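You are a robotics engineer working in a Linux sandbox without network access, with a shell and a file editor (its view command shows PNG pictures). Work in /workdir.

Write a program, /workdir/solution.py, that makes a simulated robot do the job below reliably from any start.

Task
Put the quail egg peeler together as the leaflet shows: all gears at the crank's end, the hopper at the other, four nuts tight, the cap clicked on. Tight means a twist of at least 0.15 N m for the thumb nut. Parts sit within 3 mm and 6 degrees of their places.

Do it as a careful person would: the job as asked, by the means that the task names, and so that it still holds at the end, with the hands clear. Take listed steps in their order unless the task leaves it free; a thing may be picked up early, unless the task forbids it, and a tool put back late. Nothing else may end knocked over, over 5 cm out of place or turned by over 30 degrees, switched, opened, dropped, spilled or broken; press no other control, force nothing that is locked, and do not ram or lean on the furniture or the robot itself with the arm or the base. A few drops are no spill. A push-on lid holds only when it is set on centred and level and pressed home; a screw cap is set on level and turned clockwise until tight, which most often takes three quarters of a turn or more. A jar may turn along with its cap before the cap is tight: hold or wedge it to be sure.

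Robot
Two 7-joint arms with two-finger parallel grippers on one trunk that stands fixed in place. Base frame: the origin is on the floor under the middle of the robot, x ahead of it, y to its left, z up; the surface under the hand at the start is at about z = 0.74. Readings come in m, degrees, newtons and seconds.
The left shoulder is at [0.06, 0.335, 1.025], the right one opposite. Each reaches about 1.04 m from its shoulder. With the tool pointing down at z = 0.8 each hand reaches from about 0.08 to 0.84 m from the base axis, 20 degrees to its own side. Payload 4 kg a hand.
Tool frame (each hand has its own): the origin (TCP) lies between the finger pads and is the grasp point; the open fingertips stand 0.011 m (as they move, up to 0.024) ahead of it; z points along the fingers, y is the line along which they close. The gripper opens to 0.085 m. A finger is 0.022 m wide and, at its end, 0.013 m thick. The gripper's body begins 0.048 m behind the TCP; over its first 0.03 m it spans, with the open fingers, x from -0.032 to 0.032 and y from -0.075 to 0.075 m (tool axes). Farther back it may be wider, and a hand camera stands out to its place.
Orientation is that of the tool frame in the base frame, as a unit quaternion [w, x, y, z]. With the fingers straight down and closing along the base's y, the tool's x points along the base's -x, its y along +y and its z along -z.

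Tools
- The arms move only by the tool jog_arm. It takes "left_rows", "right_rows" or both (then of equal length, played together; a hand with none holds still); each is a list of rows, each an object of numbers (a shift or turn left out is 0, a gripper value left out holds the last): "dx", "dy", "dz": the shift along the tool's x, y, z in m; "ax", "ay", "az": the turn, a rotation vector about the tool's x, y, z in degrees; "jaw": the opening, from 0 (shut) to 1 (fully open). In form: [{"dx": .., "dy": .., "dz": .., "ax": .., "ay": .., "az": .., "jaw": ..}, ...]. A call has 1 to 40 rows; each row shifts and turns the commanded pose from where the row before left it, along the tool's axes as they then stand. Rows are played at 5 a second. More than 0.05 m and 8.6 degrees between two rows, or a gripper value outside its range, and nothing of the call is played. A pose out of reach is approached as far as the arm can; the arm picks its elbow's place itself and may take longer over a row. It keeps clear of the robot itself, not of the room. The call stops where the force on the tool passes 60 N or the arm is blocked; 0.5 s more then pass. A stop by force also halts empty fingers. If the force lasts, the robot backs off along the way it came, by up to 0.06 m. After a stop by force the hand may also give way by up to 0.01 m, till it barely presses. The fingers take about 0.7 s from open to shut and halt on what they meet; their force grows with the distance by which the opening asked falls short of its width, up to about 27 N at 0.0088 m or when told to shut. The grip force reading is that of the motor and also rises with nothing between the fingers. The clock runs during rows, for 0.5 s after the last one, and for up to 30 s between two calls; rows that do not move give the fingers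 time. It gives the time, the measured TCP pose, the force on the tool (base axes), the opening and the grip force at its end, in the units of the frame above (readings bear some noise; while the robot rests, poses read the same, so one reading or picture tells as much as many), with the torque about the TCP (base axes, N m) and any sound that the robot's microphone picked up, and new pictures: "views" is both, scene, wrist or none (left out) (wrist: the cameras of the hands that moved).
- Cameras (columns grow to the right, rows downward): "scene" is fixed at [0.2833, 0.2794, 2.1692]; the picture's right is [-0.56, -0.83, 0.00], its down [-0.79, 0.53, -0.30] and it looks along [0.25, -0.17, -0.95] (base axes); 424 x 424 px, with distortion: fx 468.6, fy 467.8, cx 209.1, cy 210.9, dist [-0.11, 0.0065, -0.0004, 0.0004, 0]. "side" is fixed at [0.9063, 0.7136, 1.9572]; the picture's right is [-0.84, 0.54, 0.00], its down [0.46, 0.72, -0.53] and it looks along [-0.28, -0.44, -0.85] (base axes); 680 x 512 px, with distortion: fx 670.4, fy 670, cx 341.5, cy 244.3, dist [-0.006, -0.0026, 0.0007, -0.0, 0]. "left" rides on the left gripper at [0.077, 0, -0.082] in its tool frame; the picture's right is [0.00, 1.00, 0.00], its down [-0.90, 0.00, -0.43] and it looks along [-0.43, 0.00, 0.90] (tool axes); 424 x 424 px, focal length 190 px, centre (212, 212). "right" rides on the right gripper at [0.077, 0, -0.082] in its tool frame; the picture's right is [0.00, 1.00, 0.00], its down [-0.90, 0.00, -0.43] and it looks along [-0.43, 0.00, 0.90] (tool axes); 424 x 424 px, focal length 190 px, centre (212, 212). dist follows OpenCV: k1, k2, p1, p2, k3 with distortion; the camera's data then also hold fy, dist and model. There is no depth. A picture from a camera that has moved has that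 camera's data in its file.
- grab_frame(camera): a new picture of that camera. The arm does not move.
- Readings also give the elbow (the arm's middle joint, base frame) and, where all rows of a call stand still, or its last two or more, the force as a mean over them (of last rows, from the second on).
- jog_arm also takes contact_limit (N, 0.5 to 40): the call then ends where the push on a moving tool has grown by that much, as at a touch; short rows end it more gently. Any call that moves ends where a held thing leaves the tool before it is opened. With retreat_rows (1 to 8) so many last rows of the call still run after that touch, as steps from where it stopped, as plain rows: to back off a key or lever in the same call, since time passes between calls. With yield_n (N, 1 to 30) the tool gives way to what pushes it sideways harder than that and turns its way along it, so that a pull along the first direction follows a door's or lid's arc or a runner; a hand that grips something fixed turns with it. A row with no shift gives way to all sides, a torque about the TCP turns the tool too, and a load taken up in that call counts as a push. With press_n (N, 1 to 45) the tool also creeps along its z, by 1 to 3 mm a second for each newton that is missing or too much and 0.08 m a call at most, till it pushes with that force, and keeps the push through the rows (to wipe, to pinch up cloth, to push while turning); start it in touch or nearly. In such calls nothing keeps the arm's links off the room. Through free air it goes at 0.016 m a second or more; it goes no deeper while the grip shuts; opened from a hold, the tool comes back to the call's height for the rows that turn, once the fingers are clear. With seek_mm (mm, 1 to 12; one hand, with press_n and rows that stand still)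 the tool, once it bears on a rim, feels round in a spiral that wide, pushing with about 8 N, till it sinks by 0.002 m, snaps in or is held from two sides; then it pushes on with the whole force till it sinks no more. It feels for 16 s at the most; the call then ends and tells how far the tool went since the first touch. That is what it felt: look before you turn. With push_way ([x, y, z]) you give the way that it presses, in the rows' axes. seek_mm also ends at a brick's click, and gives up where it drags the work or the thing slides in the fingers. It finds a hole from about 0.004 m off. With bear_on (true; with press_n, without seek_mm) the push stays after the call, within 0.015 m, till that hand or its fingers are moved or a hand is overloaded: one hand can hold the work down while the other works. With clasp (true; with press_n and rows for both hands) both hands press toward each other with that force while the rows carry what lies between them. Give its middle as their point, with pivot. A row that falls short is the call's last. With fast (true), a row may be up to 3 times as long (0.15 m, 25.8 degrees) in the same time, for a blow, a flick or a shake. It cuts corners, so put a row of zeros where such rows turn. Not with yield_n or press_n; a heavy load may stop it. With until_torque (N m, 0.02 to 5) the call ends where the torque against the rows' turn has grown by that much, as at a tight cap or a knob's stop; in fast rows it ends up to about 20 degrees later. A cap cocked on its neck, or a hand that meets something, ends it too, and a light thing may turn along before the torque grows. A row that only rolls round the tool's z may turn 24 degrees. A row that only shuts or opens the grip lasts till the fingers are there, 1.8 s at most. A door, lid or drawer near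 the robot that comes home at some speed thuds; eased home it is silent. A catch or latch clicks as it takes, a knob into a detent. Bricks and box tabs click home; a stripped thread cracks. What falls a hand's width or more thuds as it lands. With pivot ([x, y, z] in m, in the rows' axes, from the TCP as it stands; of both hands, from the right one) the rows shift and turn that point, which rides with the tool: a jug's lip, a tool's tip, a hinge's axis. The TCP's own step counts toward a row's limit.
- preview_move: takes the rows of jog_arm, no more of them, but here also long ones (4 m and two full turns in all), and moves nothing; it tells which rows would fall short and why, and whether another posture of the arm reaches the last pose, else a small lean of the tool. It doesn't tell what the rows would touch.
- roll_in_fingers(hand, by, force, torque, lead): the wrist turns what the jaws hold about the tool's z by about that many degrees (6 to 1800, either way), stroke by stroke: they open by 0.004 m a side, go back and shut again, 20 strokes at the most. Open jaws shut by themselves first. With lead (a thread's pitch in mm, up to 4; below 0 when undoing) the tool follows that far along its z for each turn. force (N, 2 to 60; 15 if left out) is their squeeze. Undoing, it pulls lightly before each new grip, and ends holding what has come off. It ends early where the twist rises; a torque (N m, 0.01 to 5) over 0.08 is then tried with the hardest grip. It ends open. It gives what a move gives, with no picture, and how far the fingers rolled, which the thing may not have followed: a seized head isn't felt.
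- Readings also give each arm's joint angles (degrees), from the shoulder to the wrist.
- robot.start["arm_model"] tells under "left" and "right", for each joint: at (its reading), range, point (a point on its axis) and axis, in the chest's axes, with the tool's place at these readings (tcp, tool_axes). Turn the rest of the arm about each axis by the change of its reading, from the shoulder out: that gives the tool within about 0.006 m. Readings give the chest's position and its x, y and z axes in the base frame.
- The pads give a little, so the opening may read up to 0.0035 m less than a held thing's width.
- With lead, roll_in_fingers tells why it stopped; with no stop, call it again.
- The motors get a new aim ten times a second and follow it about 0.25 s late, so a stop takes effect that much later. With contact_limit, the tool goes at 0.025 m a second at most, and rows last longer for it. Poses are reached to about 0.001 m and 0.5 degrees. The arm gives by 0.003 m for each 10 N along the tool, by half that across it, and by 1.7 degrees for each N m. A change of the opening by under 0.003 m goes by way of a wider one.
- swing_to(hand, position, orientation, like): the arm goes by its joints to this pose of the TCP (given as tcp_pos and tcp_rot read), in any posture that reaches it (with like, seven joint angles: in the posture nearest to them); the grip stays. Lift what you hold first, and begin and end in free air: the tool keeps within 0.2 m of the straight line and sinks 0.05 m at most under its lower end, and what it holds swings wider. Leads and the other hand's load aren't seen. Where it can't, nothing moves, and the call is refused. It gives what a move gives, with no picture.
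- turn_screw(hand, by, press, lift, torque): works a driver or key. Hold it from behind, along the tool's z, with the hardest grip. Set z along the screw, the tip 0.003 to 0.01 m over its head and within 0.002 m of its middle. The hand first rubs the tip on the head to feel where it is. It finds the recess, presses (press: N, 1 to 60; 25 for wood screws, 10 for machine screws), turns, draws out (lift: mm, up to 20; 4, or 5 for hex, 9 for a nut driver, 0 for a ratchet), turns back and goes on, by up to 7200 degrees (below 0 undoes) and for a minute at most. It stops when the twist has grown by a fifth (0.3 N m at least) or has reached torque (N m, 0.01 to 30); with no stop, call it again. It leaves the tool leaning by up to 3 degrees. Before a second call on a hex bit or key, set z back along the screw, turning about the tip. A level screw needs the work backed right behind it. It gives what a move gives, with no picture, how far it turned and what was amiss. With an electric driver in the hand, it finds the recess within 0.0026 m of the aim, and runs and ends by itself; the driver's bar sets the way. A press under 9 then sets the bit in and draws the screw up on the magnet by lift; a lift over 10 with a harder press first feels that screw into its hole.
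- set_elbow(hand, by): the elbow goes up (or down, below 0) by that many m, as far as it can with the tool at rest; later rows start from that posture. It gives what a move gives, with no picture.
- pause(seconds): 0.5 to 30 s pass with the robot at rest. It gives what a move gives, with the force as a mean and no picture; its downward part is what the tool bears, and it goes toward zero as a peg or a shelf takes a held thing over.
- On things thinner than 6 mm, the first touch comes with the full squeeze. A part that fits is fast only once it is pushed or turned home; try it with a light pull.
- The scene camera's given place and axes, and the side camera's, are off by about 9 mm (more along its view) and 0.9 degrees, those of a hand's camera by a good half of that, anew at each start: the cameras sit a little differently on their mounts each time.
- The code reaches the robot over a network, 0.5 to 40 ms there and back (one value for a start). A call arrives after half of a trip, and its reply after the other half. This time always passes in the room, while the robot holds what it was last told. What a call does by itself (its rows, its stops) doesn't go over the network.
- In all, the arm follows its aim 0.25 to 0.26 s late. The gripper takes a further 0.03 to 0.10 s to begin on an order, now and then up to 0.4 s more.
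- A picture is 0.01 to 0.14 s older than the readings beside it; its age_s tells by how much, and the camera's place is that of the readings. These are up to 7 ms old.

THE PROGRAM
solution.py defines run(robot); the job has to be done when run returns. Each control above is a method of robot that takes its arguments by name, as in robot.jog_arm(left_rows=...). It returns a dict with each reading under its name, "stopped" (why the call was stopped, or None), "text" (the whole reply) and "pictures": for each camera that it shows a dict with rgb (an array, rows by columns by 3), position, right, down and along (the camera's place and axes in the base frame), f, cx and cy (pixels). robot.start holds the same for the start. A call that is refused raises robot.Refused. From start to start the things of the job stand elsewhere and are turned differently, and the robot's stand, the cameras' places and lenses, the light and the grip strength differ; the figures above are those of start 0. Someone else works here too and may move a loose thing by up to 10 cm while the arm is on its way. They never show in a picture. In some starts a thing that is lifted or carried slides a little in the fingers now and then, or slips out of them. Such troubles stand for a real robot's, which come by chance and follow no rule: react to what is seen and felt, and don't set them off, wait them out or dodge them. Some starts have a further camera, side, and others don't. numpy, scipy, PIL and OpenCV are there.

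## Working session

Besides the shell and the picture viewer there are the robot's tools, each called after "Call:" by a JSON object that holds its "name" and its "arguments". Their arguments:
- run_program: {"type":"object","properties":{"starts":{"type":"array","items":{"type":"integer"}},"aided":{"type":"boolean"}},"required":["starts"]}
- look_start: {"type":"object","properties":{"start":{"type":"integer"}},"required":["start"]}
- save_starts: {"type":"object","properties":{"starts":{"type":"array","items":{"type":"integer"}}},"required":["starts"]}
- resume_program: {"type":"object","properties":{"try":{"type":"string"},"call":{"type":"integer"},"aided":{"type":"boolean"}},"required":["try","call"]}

Start 0 reads:
time_s: 0.0
left_tcp_pos: [0.5261, 0.1355, 1.018]
left_tcp_rot: [0.0, 0.0, 1.0, 0.0]
left_ft_force: [-0.1, 0.1, 1.0]
left_wrist_torque: [0.01, 0.0, 0.0]
left_width: 0.0852
left_grip_force: 0.1
left_joint angles: [0.9, 33.3, -38.9, 73.4, 20.5, 80.2, 141.5]
left_elbow: [0.2865, 0.3351, 1.3806]
right_tcp_pos: [0.4695, -0.2737, 1.0699]
right_tcp_rot: [0.0, 0.0, 1.0, 0.0]
right_ft_force: [0.1, -1.1, -0.2]
right_wrist_torque: [-0.02, -0.01, -0.05]
right_width: 0.0852
right_grip_force: 0.1
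right_joint angles: [-38.1, 32.5, -78.1, 84.0, 31.8, 88.7, 141.3]
right_elbow: [0.226, -0.4765, 1.3841]
chest position: [-0.0, 0.0001, 1.0247]
chest axes: [[1.0, 0.0004, 0.0], [-0.0004, 1.0, 0.0], [0.0, 0.0, 1.0]]
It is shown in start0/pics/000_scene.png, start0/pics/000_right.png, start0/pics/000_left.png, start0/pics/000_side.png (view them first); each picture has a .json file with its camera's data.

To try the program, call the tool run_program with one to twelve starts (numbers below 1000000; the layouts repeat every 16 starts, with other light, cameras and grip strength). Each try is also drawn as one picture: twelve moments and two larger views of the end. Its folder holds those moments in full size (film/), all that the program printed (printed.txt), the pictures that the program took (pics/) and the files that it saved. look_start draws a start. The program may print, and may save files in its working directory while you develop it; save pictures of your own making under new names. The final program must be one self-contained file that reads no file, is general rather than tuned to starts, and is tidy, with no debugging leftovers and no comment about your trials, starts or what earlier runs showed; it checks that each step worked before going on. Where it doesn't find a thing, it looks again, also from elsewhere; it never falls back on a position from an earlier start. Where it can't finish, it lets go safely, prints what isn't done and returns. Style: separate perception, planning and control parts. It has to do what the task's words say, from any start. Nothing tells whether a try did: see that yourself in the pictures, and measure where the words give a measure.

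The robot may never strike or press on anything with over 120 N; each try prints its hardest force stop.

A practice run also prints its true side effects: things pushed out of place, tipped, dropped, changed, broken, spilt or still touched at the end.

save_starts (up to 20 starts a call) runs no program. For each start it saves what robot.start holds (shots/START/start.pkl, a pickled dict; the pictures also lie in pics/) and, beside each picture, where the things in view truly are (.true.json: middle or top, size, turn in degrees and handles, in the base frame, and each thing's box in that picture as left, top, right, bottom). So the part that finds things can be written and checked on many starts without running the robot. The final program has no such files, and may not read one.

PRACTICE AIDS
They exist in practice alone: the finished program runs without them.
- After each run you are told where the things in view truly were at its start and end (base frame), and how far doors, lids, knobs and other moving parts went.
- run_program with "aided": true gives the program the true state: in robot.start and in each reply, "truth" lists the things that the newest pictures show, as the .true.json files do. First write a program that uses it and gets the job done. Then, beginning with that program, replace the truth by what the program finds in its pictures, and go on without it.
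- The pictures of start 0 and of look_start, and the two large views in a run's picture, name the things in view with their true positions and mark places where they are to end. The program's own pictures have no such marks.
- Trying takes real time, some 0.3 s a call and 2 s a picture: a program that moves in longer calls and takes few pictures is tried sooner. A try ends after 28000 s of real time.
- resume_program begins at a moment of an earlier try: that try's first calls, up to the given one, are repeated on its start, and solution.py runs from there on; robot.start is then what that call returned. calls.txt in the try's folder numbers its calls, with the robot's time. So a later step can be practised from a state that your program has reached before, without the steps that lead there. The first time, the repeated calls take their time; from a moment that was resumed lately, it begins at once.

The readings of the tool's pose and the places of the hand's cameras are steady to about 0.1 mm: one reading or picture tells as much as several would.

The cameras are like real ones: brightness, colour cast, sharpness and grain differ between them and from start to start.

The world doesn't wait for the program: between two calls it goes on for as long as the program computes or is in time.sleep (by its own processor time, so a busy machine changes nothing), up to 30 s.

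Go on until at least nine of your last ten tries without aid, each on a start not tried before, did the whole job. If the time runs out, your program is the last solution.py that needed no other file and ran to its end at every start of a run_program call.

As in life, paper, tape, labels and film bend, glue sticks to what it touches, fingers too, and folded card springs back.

```bash
cd /workdir; ls -laR . | head -50; cat start0/pics/*.json; nproc; free -g; python3 -V
```

```text
.:
total 16
drwxr-xr-x  4 agent agent 4096 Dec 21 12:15 .
drwxr-xr-x 22 root  root  4096 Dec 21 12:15 ..
drwxr-xr-x  2 agent agent 4096 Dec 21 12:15 pics
drwxr-xr-x  3 agent agent 4096 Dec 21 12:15 start0

./pics:
total 8
drwxr-xr-x 2 agent agent 4096 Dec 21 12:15 .
drwxr-xr-x 4 agent agent 4096 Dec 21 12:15 ..

./start0:
total 12
drwxr-xr-x 3 agent agent 4096 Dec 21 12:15 .
drwxr-xr-x 4 agent agent 4096 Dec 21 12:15 ..
drwxr-xr-x 2 agent agent 4096 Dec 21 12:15 pics

./start0/pics:
total 1380
drwxr-xr-x 2 agent agent   4096 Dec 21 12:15 .
drwxr-xr-x 3 agent agent   4096 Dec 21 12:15 ..
-rw-r--r-- 1 agent agent    194 Jan  1  1970 000_left.json
-rw-r--r-- 1 agent agent 263745 Jan  1  1970 000_left.png
-rw-r--r-- 1 agent agent    193 Jan  1  1970 000_right.json
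-rw-r--r-- 1 agent agent 270130 Jan  1  1970 000_right.png
-rw-r--r-- 1 agent agent    275 Jan  1  1970 000_scene.json
-rw-r--r-- 1 agent agent 315057 Jan  1  1970 000_scene.png
-rw-r--r-- 1 agent agent    274 Jan  1  1970 000_side.json
-rw-r--r-- 1 agent agent 535942 Jan  1  1970 000_side.png
{"position": [0.4487, 0.1366, 1.0993], "right": [-0.0012, 1.0, 0.001], "down": [0.9025, 0.0006, 0.4306], "along": [0.4306, 0.0014, -0.9025], "f": 190.4, "cx": 212.0, "cy": 212.0, "age_s": 0.035}{"position": [0.3934, -0.2736, 1.1511], "right": [-0.0008, 1.0, 0.001], "down": [0.9024, 0.0002, 0.431], "along": [0.431, 0.0012, -0.9024], "f": 190.4, "cx": 212.0, "cy": 212.0, "age_s": 0.025}{"position": [0.2833, 0.2794, 2.1692], "right": [-0.5605, -0.8282, 0.0], "down": [-0.7895, 0.5343, -0.302], "along": [0.2501, -0.1693, -0.9533], "f": 468.6, "cx": 209.1, "cy": 210.9, "fy": 467.8, "dist": [-0.11, 0.0065, -0.0004, 0.0004, 0], "model": "radial", "age_s": 0.049}{"position": [0.9063, 0.7136, 1.9572], "right": [-0.8437, 0.5368, 0.0], "down": [0.4564, 0.7173, -0.5265], "along": [-0.2826, -0.4442, -0.8502], "f": 670.4, "cx": 341.5, "cy": 244.3, "fy": 670.0, "dist": [-0.006, -0.0026, 0.0007, -0.0, 0], "model": "radial", "age_s": 0.056}2
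               total        used        free      shared  buff/cache   available
Mem:               3           0           3           0           0           3
Swap:              0           0           0
Python 3.13.15
```

View /workdir/start0/pics/000_scene.png

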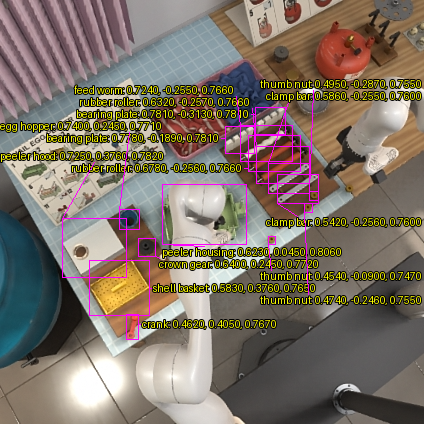

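View /workdir/start0/pics/000_right.png

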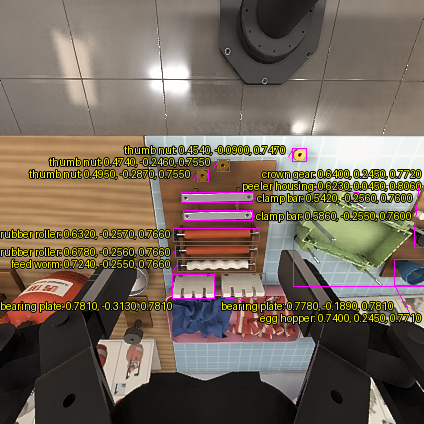

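View /workdir/start0/pics/000_left.png

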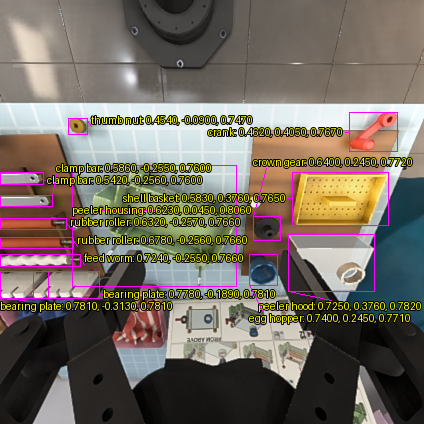

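View /workdir/start0/pics/000_side.png

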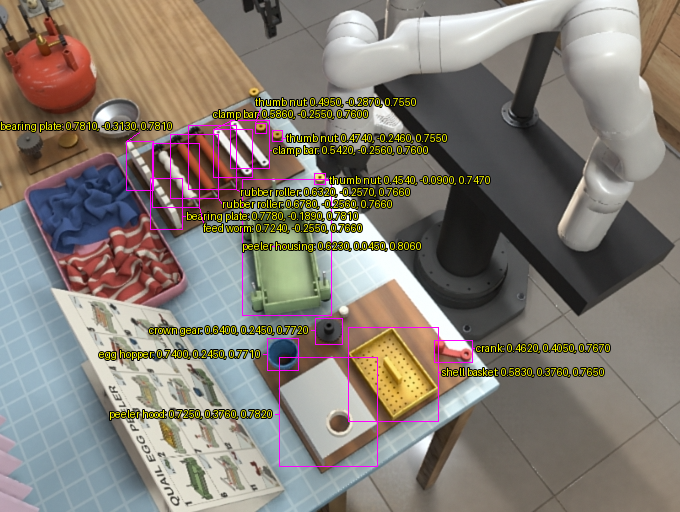

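Call:
{"name": "save_starts", "arguments": {"starts": [0,1,2,3,4,5,6,7,8,9,10,11,12,13,14,15]}}

```text
shots/0: start.pkl, pics/000_scene.true.json, pics/000_right.true.json, pics/000_left.true.json, pics/000_side.true.json
shots/1: start.pkl, pics/000_scene.true.json, pics/000_right.true.json, pics/000_left.true.json, pics/000_side.true.json
shots/2: start.pkl, pics/000_scene.true.json, pics/000_right.true.json, pics/000_left.true.json, pics/000_side.true.json
shots/3: start.pkl, pics/000_scene.true.json, pics/000_right.true.json, pics/000_left.true.json, pics/000_side.true.json
shots/4: start.pkl, pics/000_scene.true.json, pics/000_right.true.json, pics/000_left.true.json, pics/000_side.true.json
shots/5: start.pkl, pics/000_scene.true.json, pics/000_right.true.json, pics/000_left.true.json, pics/000_side.true.json
shots/6: start.pkl, pics/000_scene.true.json, pics/000_right.true.json, pics/000_left.true.json, pics/000_side.true.json
shots/7: start.pkl, pics/000_scene.true.json, pics/000_right.true.json, pics/000_left.true.json, pics/000_side.true.json
shots/8: start.pkl, pics/000_scene.true.json, pics/000_right.true.json, pics/000_left.true.json, pics/000_side.true.json
shots/9: start.pkl, pics/000_scene.true.json, pics/000_right.true.json, pics/000_left.true.json, pics/000_side.true.json
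shots/10: start.pkl, pics/000_scene.true.json, pics/000_right.true.json, pics/000_left.true.json, pics/000_side.true.json
shots/11: start.pkl, pics/000_scene.true.json, pics/000_right.true.json, pics/000_left.true.json, pics/000_side.true.json
shots/12: start.pkl, pics/000_scene.true.json, pics/000_right.true.json, pics/000_left.true.json, pics/000_side.true.json
shots/13: start.pkl, pics/000_scene.true.json, pics/000_right.true.json, pics/000_left.true.json, pics/000_side.true.json
shots/14: start.pkl, pics/000_scene.true.json, pics/000_right.true.json, pics/000_left.true.json, pics/000_side.true.json
shots/15: start.pkl, pics/000_scene.true.json, pics/000_right.true.json, pics/000_left.true.json, pics/000_side.true.json
```

```bash
cd /workdir; ls -R shots/0; cat shots/0/pics/000_scene.true.json; python3 -c "
import pickle
d=pickle.load(open('shots/0/start.pkl','rb'))
for k,v in d.items():
    if k=='pictures':
        for c,p in v.items(): print(c,{a:(b if a!='rgb' else b.shape) for a,b in p.items()})
    else: print(k,repr(v))
"
```

```text
shots/0:
pics
start.pkl

shots/0/pics:
000_left.json
000_left.png
000_left.true.json
000_right.json
000_right.png
000_right.true.json
000_scene.json
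000_scene.png
000_scene.true.json
000_side.json
000_side.png
000_side.true.json
{"time_s": 0.0, "things": [{"name": "peeler housing", "centre": [0.623, 0.045, 0.806], "size": [0.25, 0.161, 0.132], "yaw": -112.0, "tilt": 0, "foot_top_z": [0.74, 0.872], "box": [162, 184, 246, 244]}, {"name": "shell basket", "centre": [0.583, 0.376, 0.765], "size": [0.146, 0.101, 0.034], "yaw": -90.0, "tilt": 0, "foot_top_z": [0.748, 0.782], "box": [89, 260, 149, 315]}, {"name": "bearing plate", "centre": [0.778, -0.189, 0.781], "size": [0.103, 0.012, 0.066], "yaw": -89.0, "tilt": 0, "foot_top_z": [0.748, 0.814], "box": [225, 126, 254, 153]}, {"name": "clamp bar", "centre": [0.542, -0.256, 0.76], "size": [0.156, 0.018, 0.008], "yaw": -89.0, "tilt": 0, "foot_top_z": [0.756, 0.764], "box": [277, 174, 318, 203]}, {"name": "bearing plate", "centre": [0.781, -0.313, 0.781], "size": [0.103, 0.012, 0.066], "yaw": -89.0, "tilt": 0, "foot_top_z": [0.748, 0.814], "box": [255, 107, 285, 134]}, {"name": "clamp bar", "centre": [0.586, -0.255, 0.76], "size": [0.156, 0.018, 0.008], "yaw": -89.0, "tilt": 0, "foot_top_z": [0.756, 0.764], "box": [268, 163, 309, 193]}, {"name": "rubber roller", "centre": [0.632, -0.257, 0.766], "size": [0.198, 0.026, 0.026], "yaw": -89.0, "tilt": 11, "foot_top_z": [0.75, 0.781], "box": [256, 146, 309, 183]}, {"name": "rubber roller", "centre": [0.678, -0.256, 0.766], "size": [0.198, 0.026, 0.026], "yaw": -89.0, "tilt": 11, "foot_top_z": [0.75, 0.781], "box": [248, 135, 300, 171]}, {"name": "feed worm", "centre": [0.724, -0.255, 0.766], "size": [0.198, 0.026, 0.026], "yaw": -89.0, "tilt": 11, "foot_top_z": [0.75, 0.781], "box": [240, 125, 292, 161]}, {"name": "peeler hood", "centre": [0.725, 0.376, 0.782], "size": [0.147, 0.112, 0.068], "yaw": -90.0, "tilt": 0, "foot_top_z": [0.748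, 0.816], "box": [62, 218, 126, 277]}, {"name": "egg hopper", "centre": [0.74, 0.245, 0.771], "size": [0.058, 0.058, 0.047], "yaw": -90.0, "tilt": 0, "foot_top_z": [0.748, 0.795], "box": [119, 209, 139, 229]}, {"name": "crown gear", "centre": [0.64, 0.245, 0.772], "size": [0.052, 0.052, 0.048], "yaw": -90.0, "tilt": 0, "foot_top_z": [0.748, 0.796], "box": [138, 238, 155, 256]}, {"name": "crank", "centre": [0.462, 0.405, 0.767], "size": [0.072, 0.021, 0.038], "yaw": -45.0, "tilt": 0, "foot_top_z": [0.748, 0.786], "box": [126, 314, 138, 339]}, {"name": "thumb nut", "centre": [0.454, -0.09, 0.747], "size": [0.024, 0.023, 0.014], "yaw": 12.0, "tilt": 0, "foot_top_z": [0.74, 0.754], "box": [268, 236, 275, 244]}, {"name": "thumb nut", "centre": [0.474, -0.246, 0.755], "size": [0.024, 0.023, 0.014], "yaw": -160.0, "tilt": 0, "foot_top_z": [0.748, 0.762], "box": [304, 203, 312, 212]}, {"name": "thumb nut", "centre": [0.495, -0.287, 0.755], "size": [0.024, 0.023, 0.014], "yaw": -89.0, "tilt": 0, "foot_top_z": [0.748, 0.762], "box": [309, 191, 318, 200]}]}stopped None
text 'time_s: 0.0\nleft_tcp_pos: [0.5261, 0.1355, 1.018]\nleft_tcp_rot: [0.0, 0.0, 1.0, 0.0]\nleft_ft_force: [-0.1, 0.1, 1.0]\nleft_wrist_torque: [0.01, 0.0, 0.0]\nleft_width: 0.0852\nleft_grip_force: 0.1\nleft_joint angles: [0.9, 33.3, -38.9, 73.4, 20.5, 80.2, 141.5]\nleft_elbow: [0.2865, 0.3351, 1.3806]\nright_tcp_pos: [0.4695, -0.2737, 1.0699]\nright_tcp_rot: [0.0, 0.0, 1.0, 0.0]\nright_ft_force: [0.1, -1.1, -0.2]\nright_wrist_torque: [-0.02, -0.01, -0.05]\nright_width: 0.0852\nright_grip_force: 0.1\nright_joint angles: [-38.1, 32.5, -78.1, 84.0, 31.8, 88.7, 141.3]\nright_elbow: [0.226, -0.4765, 1.3841]\nchest position: [-0.0, 0.0001, 1.0247]\nchest axes: [[1.0, 0.0004, 0.0], [-0.0004, 1.0, 0.0], [0.0, 0.0, 1.0]]'
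time_s 0.0
left_tcp_pos [0.5261, 0.1355, 1.018]
left_tcp_rot [0.0, 0.0, 1.0, 0.0]
left_ft_force [-0.1, 0.1, 1.0]
left_wrist_torque [0.01, 0.0, 0.0]
left_width 0.0852
left_grip_force 0.1
left_joint angles [0.9, 33.3, -38.9, 73.4, 20.5, 80.2, 141.5]
left_elbow [0.2865, 0.3351, 1.3806]
right_tcp_pos [0.4695, -0.2737, 1.0699]
right_tcp_rot [0.0, 0.0, 1.0, 0.0]
right_ft_force [0.1, -1.1, -0.2]
right_wrist_torque [-0.02, -0.01, -0.05]
right_width 0.0852
right_grip_force 0.1
right_joint angles [-38.1, 32.5, -78.1, 84.0, 31.8, 88.7, 141.3]
right_elbow [0.226, -0.4765, 1.3841]
chest position [-0.0, 0.0001, 1.0247]
chest axes [[1.0, 0.0004, 0.0], [-0.0004, 1.0, 0.0], [0.0, 0.0, 1.0]]
scene {'position': array([0.2833, 0.2794, 2.1692]), 'right': array([-0.5605, -0.8282,  0.    ]), 'down': array([-0.7895,  0.5343, -0.302 ]), 'along': array([ 0.2501, -0.1693, -0.9533]), 'f': 468.6, 'cx': 209.1, 'cy': 210.9, 'fy': 467.8, 'dist': array([-0.11  ,  0.0065, -0.0004,  0.0004,  0.    ]), 'model': 'radial', 'age_s': 0.049, 'rgb': (424, 424, 3)}
right {'position': array([ 0.3934, -0.2736,  1.1511]), 'right': array([-8.e-04,  1.e+00,  1.e-03]), 'down': array([9.024e-01, 2.000e-04, 4.310e-01]), 'along': array([ 0.431 ,  0.0012, -0.9024]), 'f': 190.4, 'cx': 212.0, 'cy': 212.0, 'age_s': 0.025, 'rgb': (424, 424, 3)}
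left {'position': array([0.4487, 0.1366, 1.0993]), 'right': array([-0.0012,  1.    ,  0.001 ]), 'down': array([9.025e-01, 6.000e-04, 4.306e-01]), 'along': array([ 0.4306,  0.0014, -0.9025]), 'f': 190.4, 'cx': 212.0, 'cy': 212.0, 'age_s': 0.035, 'rgb': (424, 424, 3)}
side {'position': array([0.9063, 0.7136, 1.9572]), 'right': array([-0.8437,  0.5368,  0.    ]), 'down': array([ 0.4564,  0.7173, -0.5265]), 'along': array([-0.2826, -0.4442, -0.8502]), 'f': 670.4, 'cx': 341.5, 'cy': 244.3, 'fy': 670.0, 'dist': array([-0.006 , -0.0026,  0.0007, -0.    ,  0.    ]), 'model': 'radial', 'age_s': 0.056, 'rgb': (512, 680, 3)}
arm_model {'left': {'at': [0.87, 33.27, -38.91, 73.4, 20.47, 80.2, 141.46], 'range': [[-175.0, 175.0], [-126.0, 126.0], [-175.0, 175.0], [2.0, 145.0], [-175.0, 175.0], [-117.0, 117.0], [-175.0, 175.0]], 'point': [[0.06, 0.33, -0.1284], [0.0601, 0.3354, 0.0], [0.1756, 0.34, 0.1759], [0.2875, 0.3333, 0.354], [0.4448, 0.2005, 0.3207], [0.5264, 0.1354, 0.3027], [0.5263, 0.1352, 0.1352]], 'axis': [[0.0, 0.0, -1.0], [0.0152, 0.9999, 0.0], [0.5485, -0.0084, 0.8361], [0.5369, 0.7701, -0.3445], [0.771, -0.6137, -0.1702], [0.6228, 0.7824, 0.0], [0.0, 0.0, -1.0]], 'slides': [False, False, False, False, False, False, False], 'tcp': [0.5263, 0.1352, -0.0068], 'tool_axes': [[-1.0, -0.0004, 0.0], [-0.0004, 1.0, 0.0], [0.0, 0.0, -1.0]]}, 'right': {'at': [-38.12, 32.54, -78.13, 83.98, 31.79, 88.72, 141.35], 'range': [[-175.0, 175.0], [-126.0, 126.0], [-175.0, 175.0], [2.0, 145.0], [-175.0, 175.0], [-117.0, 117.0], [-175.0, 175.0]], 'point': [[0.06, -0.33, -0.1284], [0.0567, -0.3342, 0.0], [0.1418, -0.4091, 0.1774], [0.2274, -0.4747, 0.3581], [0.3869, -0.3402, 0.3569], [0.4695, -0.274, 0.3546], [0.4695, -0.2738, 0.1872]], 'axis': [[0.0, 0.0, 1.0], [0.6173, 0.7867, 0.0], [-0.4231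, 0.332, -0.8431], [-0.5221, 0.6711, 0.5263], [-0.7808, -0.6244, 0.0216], [-0.6246, 0.781, -0.0004], [-0.0009, -0.0002, 1.0]], 'slides': [False, False, False, False, False, False, False], 'tcp': [0.4696, -0.2738, 0.0451], 'tool_axes': [[-1.0, 0.0, -0.0009], [0.0, 1.0, 0.0002], [0.0009, 0.0002, -1.0]]}}
```

```bash
cd /workdir; mkdir -p v; python3 -c "
import pickle, json, numpy as np
from PIL import Image
for s in range(16):
    d=pickle.load(open(f'shots/{s}/start.pkl','rb'))
    print('start',s,list(d['pictures']),d['left_tcp_pos'],d['right_tcp_pos'],d['chest position'])
    seen={}
    for c in d['pictures']:
        for t in json.load(open(f'shots/{s}/pics/000_{c}.true.json'))['things']:
            seen[(t['name'],tuple(t['centre']))]=t
    for k in sorted(seen):
        t=seen[k]; print('   ',t['name'],t['centre'],t['size'],t['yaw'],t['tilt'],t['foot_top_z'],[x for x in t if x not in ('name','centre','size','yaw','tilt','foot_top_z','box')] or '')
" > v/truth.txt; head -120 v/truth.txt
```

```text
start 0 ['scene', 'right', 'left', 'side'] [0.5261, 0.1355, 1.018] [0.4695, -0.2737, 1.0699] [-0.0, 0.0001, 1.0247]
    bearing plate [0.778, -0.189, 0.781] [0.103, 0.012, 0.066] -89.0 0 [0.748, 0.814] 
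    bearing plate [0.781, -0.313, 0.781] [0.103, 0.012, 0.066] -89.0 0 [0.748, 0.814] 
    clamp bar [0.542, -0.256, 0.76] [0.156, 0.018, 0.008] -89.0 0 [0.756, 0.764] 
    clamp bar [0.586, -0.255, 0.76] [0.156, 0.018, 0.008] -89.0 0 [0.756, 0.764] 
    crank [0.462, 0.405, 0.767] [0.072, 0.021, 0.038] -45.0 0 [0.748, 0.786] 
    crown gear [0.64, 0.245, 0.772] [0.052, 0.052, 0.048] -90.0 0 [0.748, 0.796] 
    egg hopper [0.74, 0.245, 0.771] [0.058, 0.058, 0.047] -90.0 0 [0.748, 0.795] 
    feed worm [0.724, -0.255, 0.766] [0.198, 0.026, 0.026] -89.0 11 [0.75, 0.781] 
    peeler hood [0.725, 0.376, 0.782] [0.147, 0.112, 0.068] -90.0 0 [0.748, 0.816] 
    peeler housing [0.623, 0.045, 0.806] [0.25, 0.161, 0.132] -112.0 0 [0.74, 0.872] 
    rubber roller [0.632, -0.257, 0.766] [0.198, 0.026, 0.026] -89.0 11 [0.75, 0.781] 
    rubber roller [0.678, -0.256, 0.766] [0.198, 0.026, 0.026] -89.0 11 [0.75, 0.781] 
    shell basket [0.583, 0.376, 0.765] [0.146, 0.101, 0.034] -90.0 0 [0.748, 0.782] 
    thumb nut [0.454, -0.09, 0.747] [0.024, 0.023, 0.014] 12.0 0 [0.74, 0.754] 
    thumb nut [0.474, -0.246, 0.755] [0.024, 0.023, 0.014] -160.0 0 [0.748, 0.762] 
    thumb nut [0.495, -0.287, 0.755] [0.024, 0.023, 0.014] -89.0 0 [0.748, 0.762] 
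start 1 ['scene', 'right', 'left', 'side'] [0.4408, 0.1303, 1.0765] [0.4573, -0.2935, 1.0763] [-0.0001, -0.0, 1.0248]
    bearing plate [0.717, -0.22, 0.781] [0.103, 0.012, 0.066] -88.0 0 [0.748, 0.814] 
    bearing plate [0.72, -0.344, 0.781] [0.103, 0.012, 0.066] -88.0 0 [0.748, 0.814] 
    clamp bar [0.482, -0.288, 0.76] [0.156, 0.018, 0.008] -88.0 0 [0.756, 0.764] 
    clamp bar [0.526, -0.287, 0.76] [0.156, 0.018, 0.008] -88.0 0 [0.756, 0.764] 
    crank [0.41, 0.366, 0.767] [0.072, 0.021, 0.038] -14.0 0 [0.748, 0.786] 
    crown gear [0.573, 0.166, 0.772] [0.052, 0.052, 0.048] -2.0 0 [0.748, 0.796] 
    egg hopper [0.684, 0.191, 0.771] [0.058, 0.058, 0.047] -93.0 0 [0.748, 0.795] 
    feed worm [0.663, -0.286, 0.766] [0.198, 0.026, 0.026] -88.0 11 [0.75, 0.781] 
    peeler hood [0.675, 0.323, 0.782] [0.147, 0.112, 0.068] -93.0 0 [0.748, 0.816] 
    peeler housing [0.611, -0.006, 0.806] [0.25, 0.161, 0.132] 88.0 0 [0.74, 0.872] 
    rubber roller [0.571, -0.289, 0.766] [0.198, 0.026, 0.026] -88.0 11 [0.75, 0.781] 
    rubber roller [0.617, -0.288, 0.766] [0.198, 0.026, 0.026] -88.0 11 [0.75, 0.781] 
    shell basket [0.531, 0.296, 0.765] [0.146, 0.101, 0.034] -76.0 0 [0.748, 0.782] 
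    thumb nut [0.41, -0.31, 0.755] [0.024, 0.023, 0.014] 65.0 0 [0.748, 0.762] 
    thumb nut [0.433, -0.26, 0.755] [0.024, 0.023, 0.014] -88.0 0 [0.748, 0.762] 
    thumb nut [0.434, -0.219, 0.755] [0.024, 0.023, 0.014] 137.0 0 [0.748, 0.762] 
start 2 ['scene', 'right', 'left', 'side'] [0.4994, 0.2149, 1.0078] [0.5116, -0.1832, 1.0151] [-0.0002, 0.0001, 1.0249]
    bearing plate [0.771, -0.201, 0.781] [0.103, 0.012, 0.066] -90.0 0 [0.748, 0.814] 
    bearing plate [0.773, -0.077, 0.781] [0.103, 0.012, 0.066] -90.0 0 [0.748, 0.814] 
    clamp bar [0.535, -0.137, 0.76] [0.156, 0.018, 0.008] -90.0 0 [0.756, 0.764] 
    clamp bar [0.579, -0.137, 0.76] [0.156, 0.018, 0.008] -90.0 0 [0.756, 0.764] 
    crank [0.476, 0.496, 0.767] [0.072, 0.021, 0.038] -84.0 0 [0.748, 0.786] 
    crown gear [0.643, 0.331, 0.772] [0.052, 0.052, 0.048] 101.0 0 [0.748, 0.796] 
    egg hopper [0.74, 0.345, 0.771] [0.058, 0.058, 0.047] -90.0 0 [0.748, 0.795] 
    feed worm [0.716, -0.141, 0.766] [0.198, 0.026, 0.026] -90.0 11 [0.75, 0.781] 
    peeler hood [0.725, 0.476, 0.782] [0.147, 0.112, 0.068] -90.0 0 [0.748, 0.816] 
    peeler housing [0.634, 0.149, 0.806] [0.25, 0.161, 0.132] 27.0 0 [0.74, 0.872] 
    rubber roller [0.624, -0.141, 0.766] [0.198, 0.026, 0.026] -90.0 11 [0.75, 0.781] 
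    rubber roller [0.67, -0.141, 0.766] [0.198, 0.026, 0.026] -90.0 11 [0.75, 0.781] 
    shell basket [0.583, 0.476, 0.765] [0.146, 0.101, 0.034] -90.0 0 [0.748, 0.782] 
    thumb nut [0.446, -0.005, 0.747] [0.024, 0.023, 0.014] -128.0 0 [0.74, 0.754] 
    thumb nut [0.482, -0.154, 0.755] [0.024, 0.023, 0.014] -101.0 0 [0.748, 0.762] 
    thumb nut [0.487, -0.106, 0.755] [0.024, 0.023, 0.014] -90.0 0 [0.748, 0.762] 
start 3 ['scene', 'right', 'left', 'side'] [0.4356, 0.1473, 1.0488] [0.4728, -0.268, 1.0786] [0.0001, -0.0001, 1.0249]
    bearing plate [0.72, -0.255, 0.781] [0.103, 0.012, 0.066] -90.0 0 [0.748, 0.814] 
    bearing plate [0.72, -0.131, 0.781] [0.103, 0.012, 0.066] -90.0 0 [0.748, 0.814] 
    clamp bar [0.483, -0.193, 0.76] [0.156, 0.018, 0.008] -90.0 0 [0.756, 0.764] 
    clamp bar [0.527, -0.193, 0.76] [0.156, 0.018, 0.008] -90.0 0 [0.756, 0.764] 
    crank [0.421, 0.37, 0.767] [0.072, 0.021, 0.038] -37.0 0 [0.748, 0.786] 
    crown gear [0.608, 0.266, 0.772] [0.052, 0.052, 0.048] -24.0 0 [0.748, 0.796] 
    egg hopper [0.686, 0.296, 0.771] [0.058, 0.058, 0.047] -88.0 0 [0.748, 0.795] 
    feed worm [0.665, -0.196, 0.766] [0.198, 0.026, 0.026] -90.0 11 [0.75, 0.781] 
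    peeler hood [0.663, 0.443, 0.782] [0.147, 0.112, 0.068] 85.0 0 [0.748, 0.816] 
    peeler housing [0.597, 0.089, 0.806] [0.25, 0.161, 0.132] -90.0 0 [0.74, 0.872] 
    rubber roller [0.573, -0.196, 0.766] [0.198, 0.026, 0.026] -90.0 11 [0.75, 0.781] 
    rubber roller [0.619, -0.196, 0.766] [0.198, 0.026, 0.026] -90.0 11 [0.75, 0.781] 
    shell basket [0.525, 0.422, 0.765] [0.146, 0.101, 0.034] -88.0 0 [0.748, 0.782] 
    thumb nut [0.387, -0.149, 0.747] [0.024, 0.023, 0.014] 35.0 0 [0.74, 0.754] 
    thumb nut [0.413, -0.202, 0.755] [0.024, 0.023, 0.014] 6.0 0 [0.748, 0.762] 
    thumb nut [0.423, -0.019, 0.747] [0.024, 0.023, 0.014] -145.0 0 [0.74, 0.754] 
start 4 ['scene', 'right', 'left', 'side'] [0.4449, 0.1155, 1.0472] [0.4576, -0.2935, 1.0444] [0.0001, 0.0001, 1.0247]
    bearing plate [0.77, -0.305, 0.781] [0.103, 0.012, 0.066] -90.0 0 [0.748, 0.814] 
    bearing plate [0.77, -0.181, 0.781] [0.103, 0.012, 0.066] -90.0 0 [0.748, 0.814] 
    clamp bar [0.533, -0.243, 0.76] [0.156, 0.018, 0.008] -90.0 0 [0.756, 0.764] 
    clamp bar [0.577, -0.243, 0.76] [0.156, 0.018, 0.008] -90.0 0 [0.756, 0.764] 
    crank [0.487, 0.34, 0.767] [0.072, 0.021, 0.038] -64.0 0 [0.748, 0.786] 
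    crown gear [0.651, 0.246, 0.772] [0.052, 0.052, 0.048] -92.0 0 [0.748, 0.796] 
    egg hopper [0.751, 0.243, 0.771] [0.058, 0.058, 0.047] -92.0 0 [0.748, 0.795] 
    feed worm [0.715, -0.246, 0.766] [0.198, 0.026, 0.026] -90.0 11 [0.75, 0.781] 
    peeler hood [0.74, 0.374, 0.782] [0.147, 0.112, 0.068] -92.0 0 [0.748, 0.816] 
    peeler housing [0.68, 0.041, 0.806] [0.25, 0.161, 0.132] -76.0 0 [0.74, 0.872] 
    rubber roller [0.623, -0.246, 0.766] [0.198, 0.026, 0.026] -90.0 11 [0.75, 0.781] 
    rubber roller [0.669, -0.246, 0.766] [0.198, 0.026, 0.026] -90.0 11 [0.75, 0.781] 
    shell basket [0.598, 0.378, 0.765] [0.146, 0.101, 0.034] -92.0 0 [0.748, 0.782] 
    thumb nut [0.444, -0.291, 0.747] [0.024, 0.023, 0.014] -55.0 0 [0.74, 0.754] 
    thumb nut [0.455, -0.049, 0.747] [0.024, 0.023, 0.014] -19.0 0 [0.74, 0.754] 
    thumb nut [0.462, -0.207, 0.755] [0.024, 0.023, 0.014] -33.0 0 [0.748, 0.762] 
start 5 ['scene', 'right', 'left', 'side'] [0.4198, 0.1879, 1.0936] [0.5373, -0.3233, 1.0066] [0.0001, 0.0, 1.0248]
    bearing plate [0.765, -0.275, 0.781] [0.103, 0.012, 0.066] -91.0 0 [0.748, 0.814] 
    bearing plate [0.768, -0.151, 0.781] [0.103, 0.012, 0.066] -91.0 0 [0.748, 0.814] 
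    clamp bar [0.529, -0.207, 0.76] [0.156, 0.018, 0.008] -91.0 0 [0.756, 0.764] 
    clamp bar [0.573, -0.208, 0.76] [0.156, 0.018, 0.008] -91.0 0 [0.756, 0.764] 
    crank [0.473, 0.395, 0.767] [0.072, 0.021, 0.038] 34.0 0 [0.748, 0.786] 
    crown gear [0.642, 0.287, 0.772] [0.052, 0.052, 0.048] -11.0 0 [0.748, 0.796] 
    egg hopper [0.727, 0.295, 0.771] [0.058, 0.058, 0.047] -91.0 0 [0.748, 0.795] 
    feed worm [0.711, -0.214, 0.766] [0.198, 0.026, 0.026] -91.0 11 [0.75, 0.781] 
    peeler hood [0.714, 0.426, 0.782] [0.147, 0.112, 0.068] -91.0 0 [0.748, 0.816] 
    peeler housing [0.661, 0.099, 0.806] [0.25, 0.161, 0.132] -81.0 0 [0.74, 0.872] 
    rubber roller [0.619, -0.212, 0.766] [0.198, 0.026, 0.026] -91.0 11 [0.75, 0.781] 
    rubber roller [0.665, -0.213, 0.766] [0.198, 0.026, 0.026] -91.0 11 [0.75, 0.781] 
    shell basket [0.572, 0.429, 0.765] [0.146, 0.101, 0.034] -91.0 0 [0.748, 0.782] 
    thumb nut [0.469, 0.041, 0.747] [0.024, 0.023, 0.014] -113.0 0 [0.74, 0.754] 
    thumb nut [0.481, -0.152, 0.755] [0.024, 0.023, 0.014] 168.0 0 [0.748, 0.762] 
    thumb nut [0.487, -0.195, 0.755] [0.024, 0.023, 0.014] -145.0 0 [0.748, 0.762] 
start 6 ['scene', 'right', 'left', 'side'] [0.4954, 0.3101, 1.0982] [0.4951, -0.2239, 1.0131] [-0.0001, 0.0001, 1.0248]
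    bearing plate [0.725, -0.201, 0.781] [0.103, 0.012, 0.066] -91.0 0 [0.748, 0.814] 
    bearing plate [0.726, -0.077, 0.781] [0.103, 0.012, 0.066] -91.0 0 [0.748, 0.814] 
    clamp bar [0.489, -0.136, 0.76] [0.156, 0.018, 0.008] -91.0 0 [0.756, 0.764] 
    clamp bar [0.533, -0.137, 0.76] [0.156, 0.018, 0.008] -91.0 0 [0.756, 0.764] 
    crank [0.421, 0.44, 0.767] [0.072, 0.021, 0.038] 38.0 0 [0.748, 0.786] 
    crown gear [0.559, 0.32, 0.772] [0.052, 0.052, 0.048] 108.0 0 [0.748, 0.796] 
    egg hopper [0.675, 0.309, 0.771] [0.058, 0.058, 0.047] -18.0 0 [0.748, 0.795] 
    feed worm [0.67, -0.141, 0.766] [0.198, 0.026, 0.026] -91.0 11 [0.75, 0.781] 
    peeler hood [0.661, 0.46, 0.782] [0.147, 0.112, 0.068] -89.0 0 [0.748, 0.816] 
    peeler housing [0.529, 0.163, 0.806] [0.25, 0.161, 0.132] 180.0 0 [0.74, 0.872] 
    rubber roller [0.578, -0.14, 0.766] [0.198, 0.026, 0.026] -91.0 11 [0.75, 0.781] 
    rubber roller [0.624, -0.141, 0.766] [0.198, 0.026, 0.026] -91.0 11 [0.75, 0.781] 
    shell basket [0.519, 0.456, 0.765] [0.146, 0.101, 0.034] -89.0 0 [0.748, 0.782] 
    thumb nut [0.41, -0.042, 0.751] [0.024, 0.023, 0.014] -158.0 50 [0.735, 0.766] 
    thumb nut [0.421, -0.089, 0.755] [0.024, 0.023, 0.014] -101.0 0 [0.748, 0.762] 
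    thumb nut [0.44, -0.166, 0.755] [0.024, 0.023, 0.014] -91.0 0 [0.748, 0.762] 
start 7 ['scene', 'right', 'left', 'side'] [0.5429, 0.0275, 1.0899] [0.4169, -0.3492, 1.0941] [0.0, 0.0001, 1.0248]
```

```bash
cd /workdir; python3 -c "
import pickle, json, numpy as np
from PIL import Image
ims=[]
for s in range(16):
    d=pickle.load(open(f'shots/{s}/start.pkl','rb'))
    ims.append(Image.fromarray(d['pictures']['scene']['rgb']))
print([i.size for i in ims])
W=Image.new('RGB',(424*4,424*4))
for i,m in enumerate(ims): W.paste(m.resize((424,424)),(424*(i%4),424*(i//4)))
W.save('v/scenes.png')
"
```

```text
[(424, 424), (424, 424), (424, 424), (424, 424), (424, 424), (424, 424), (424, 424), (424, 424), (424, 424), (424, 424), (424, 424), (424, 424), (424, 424), (424, 424), (424, 424), (424, 424)]
```

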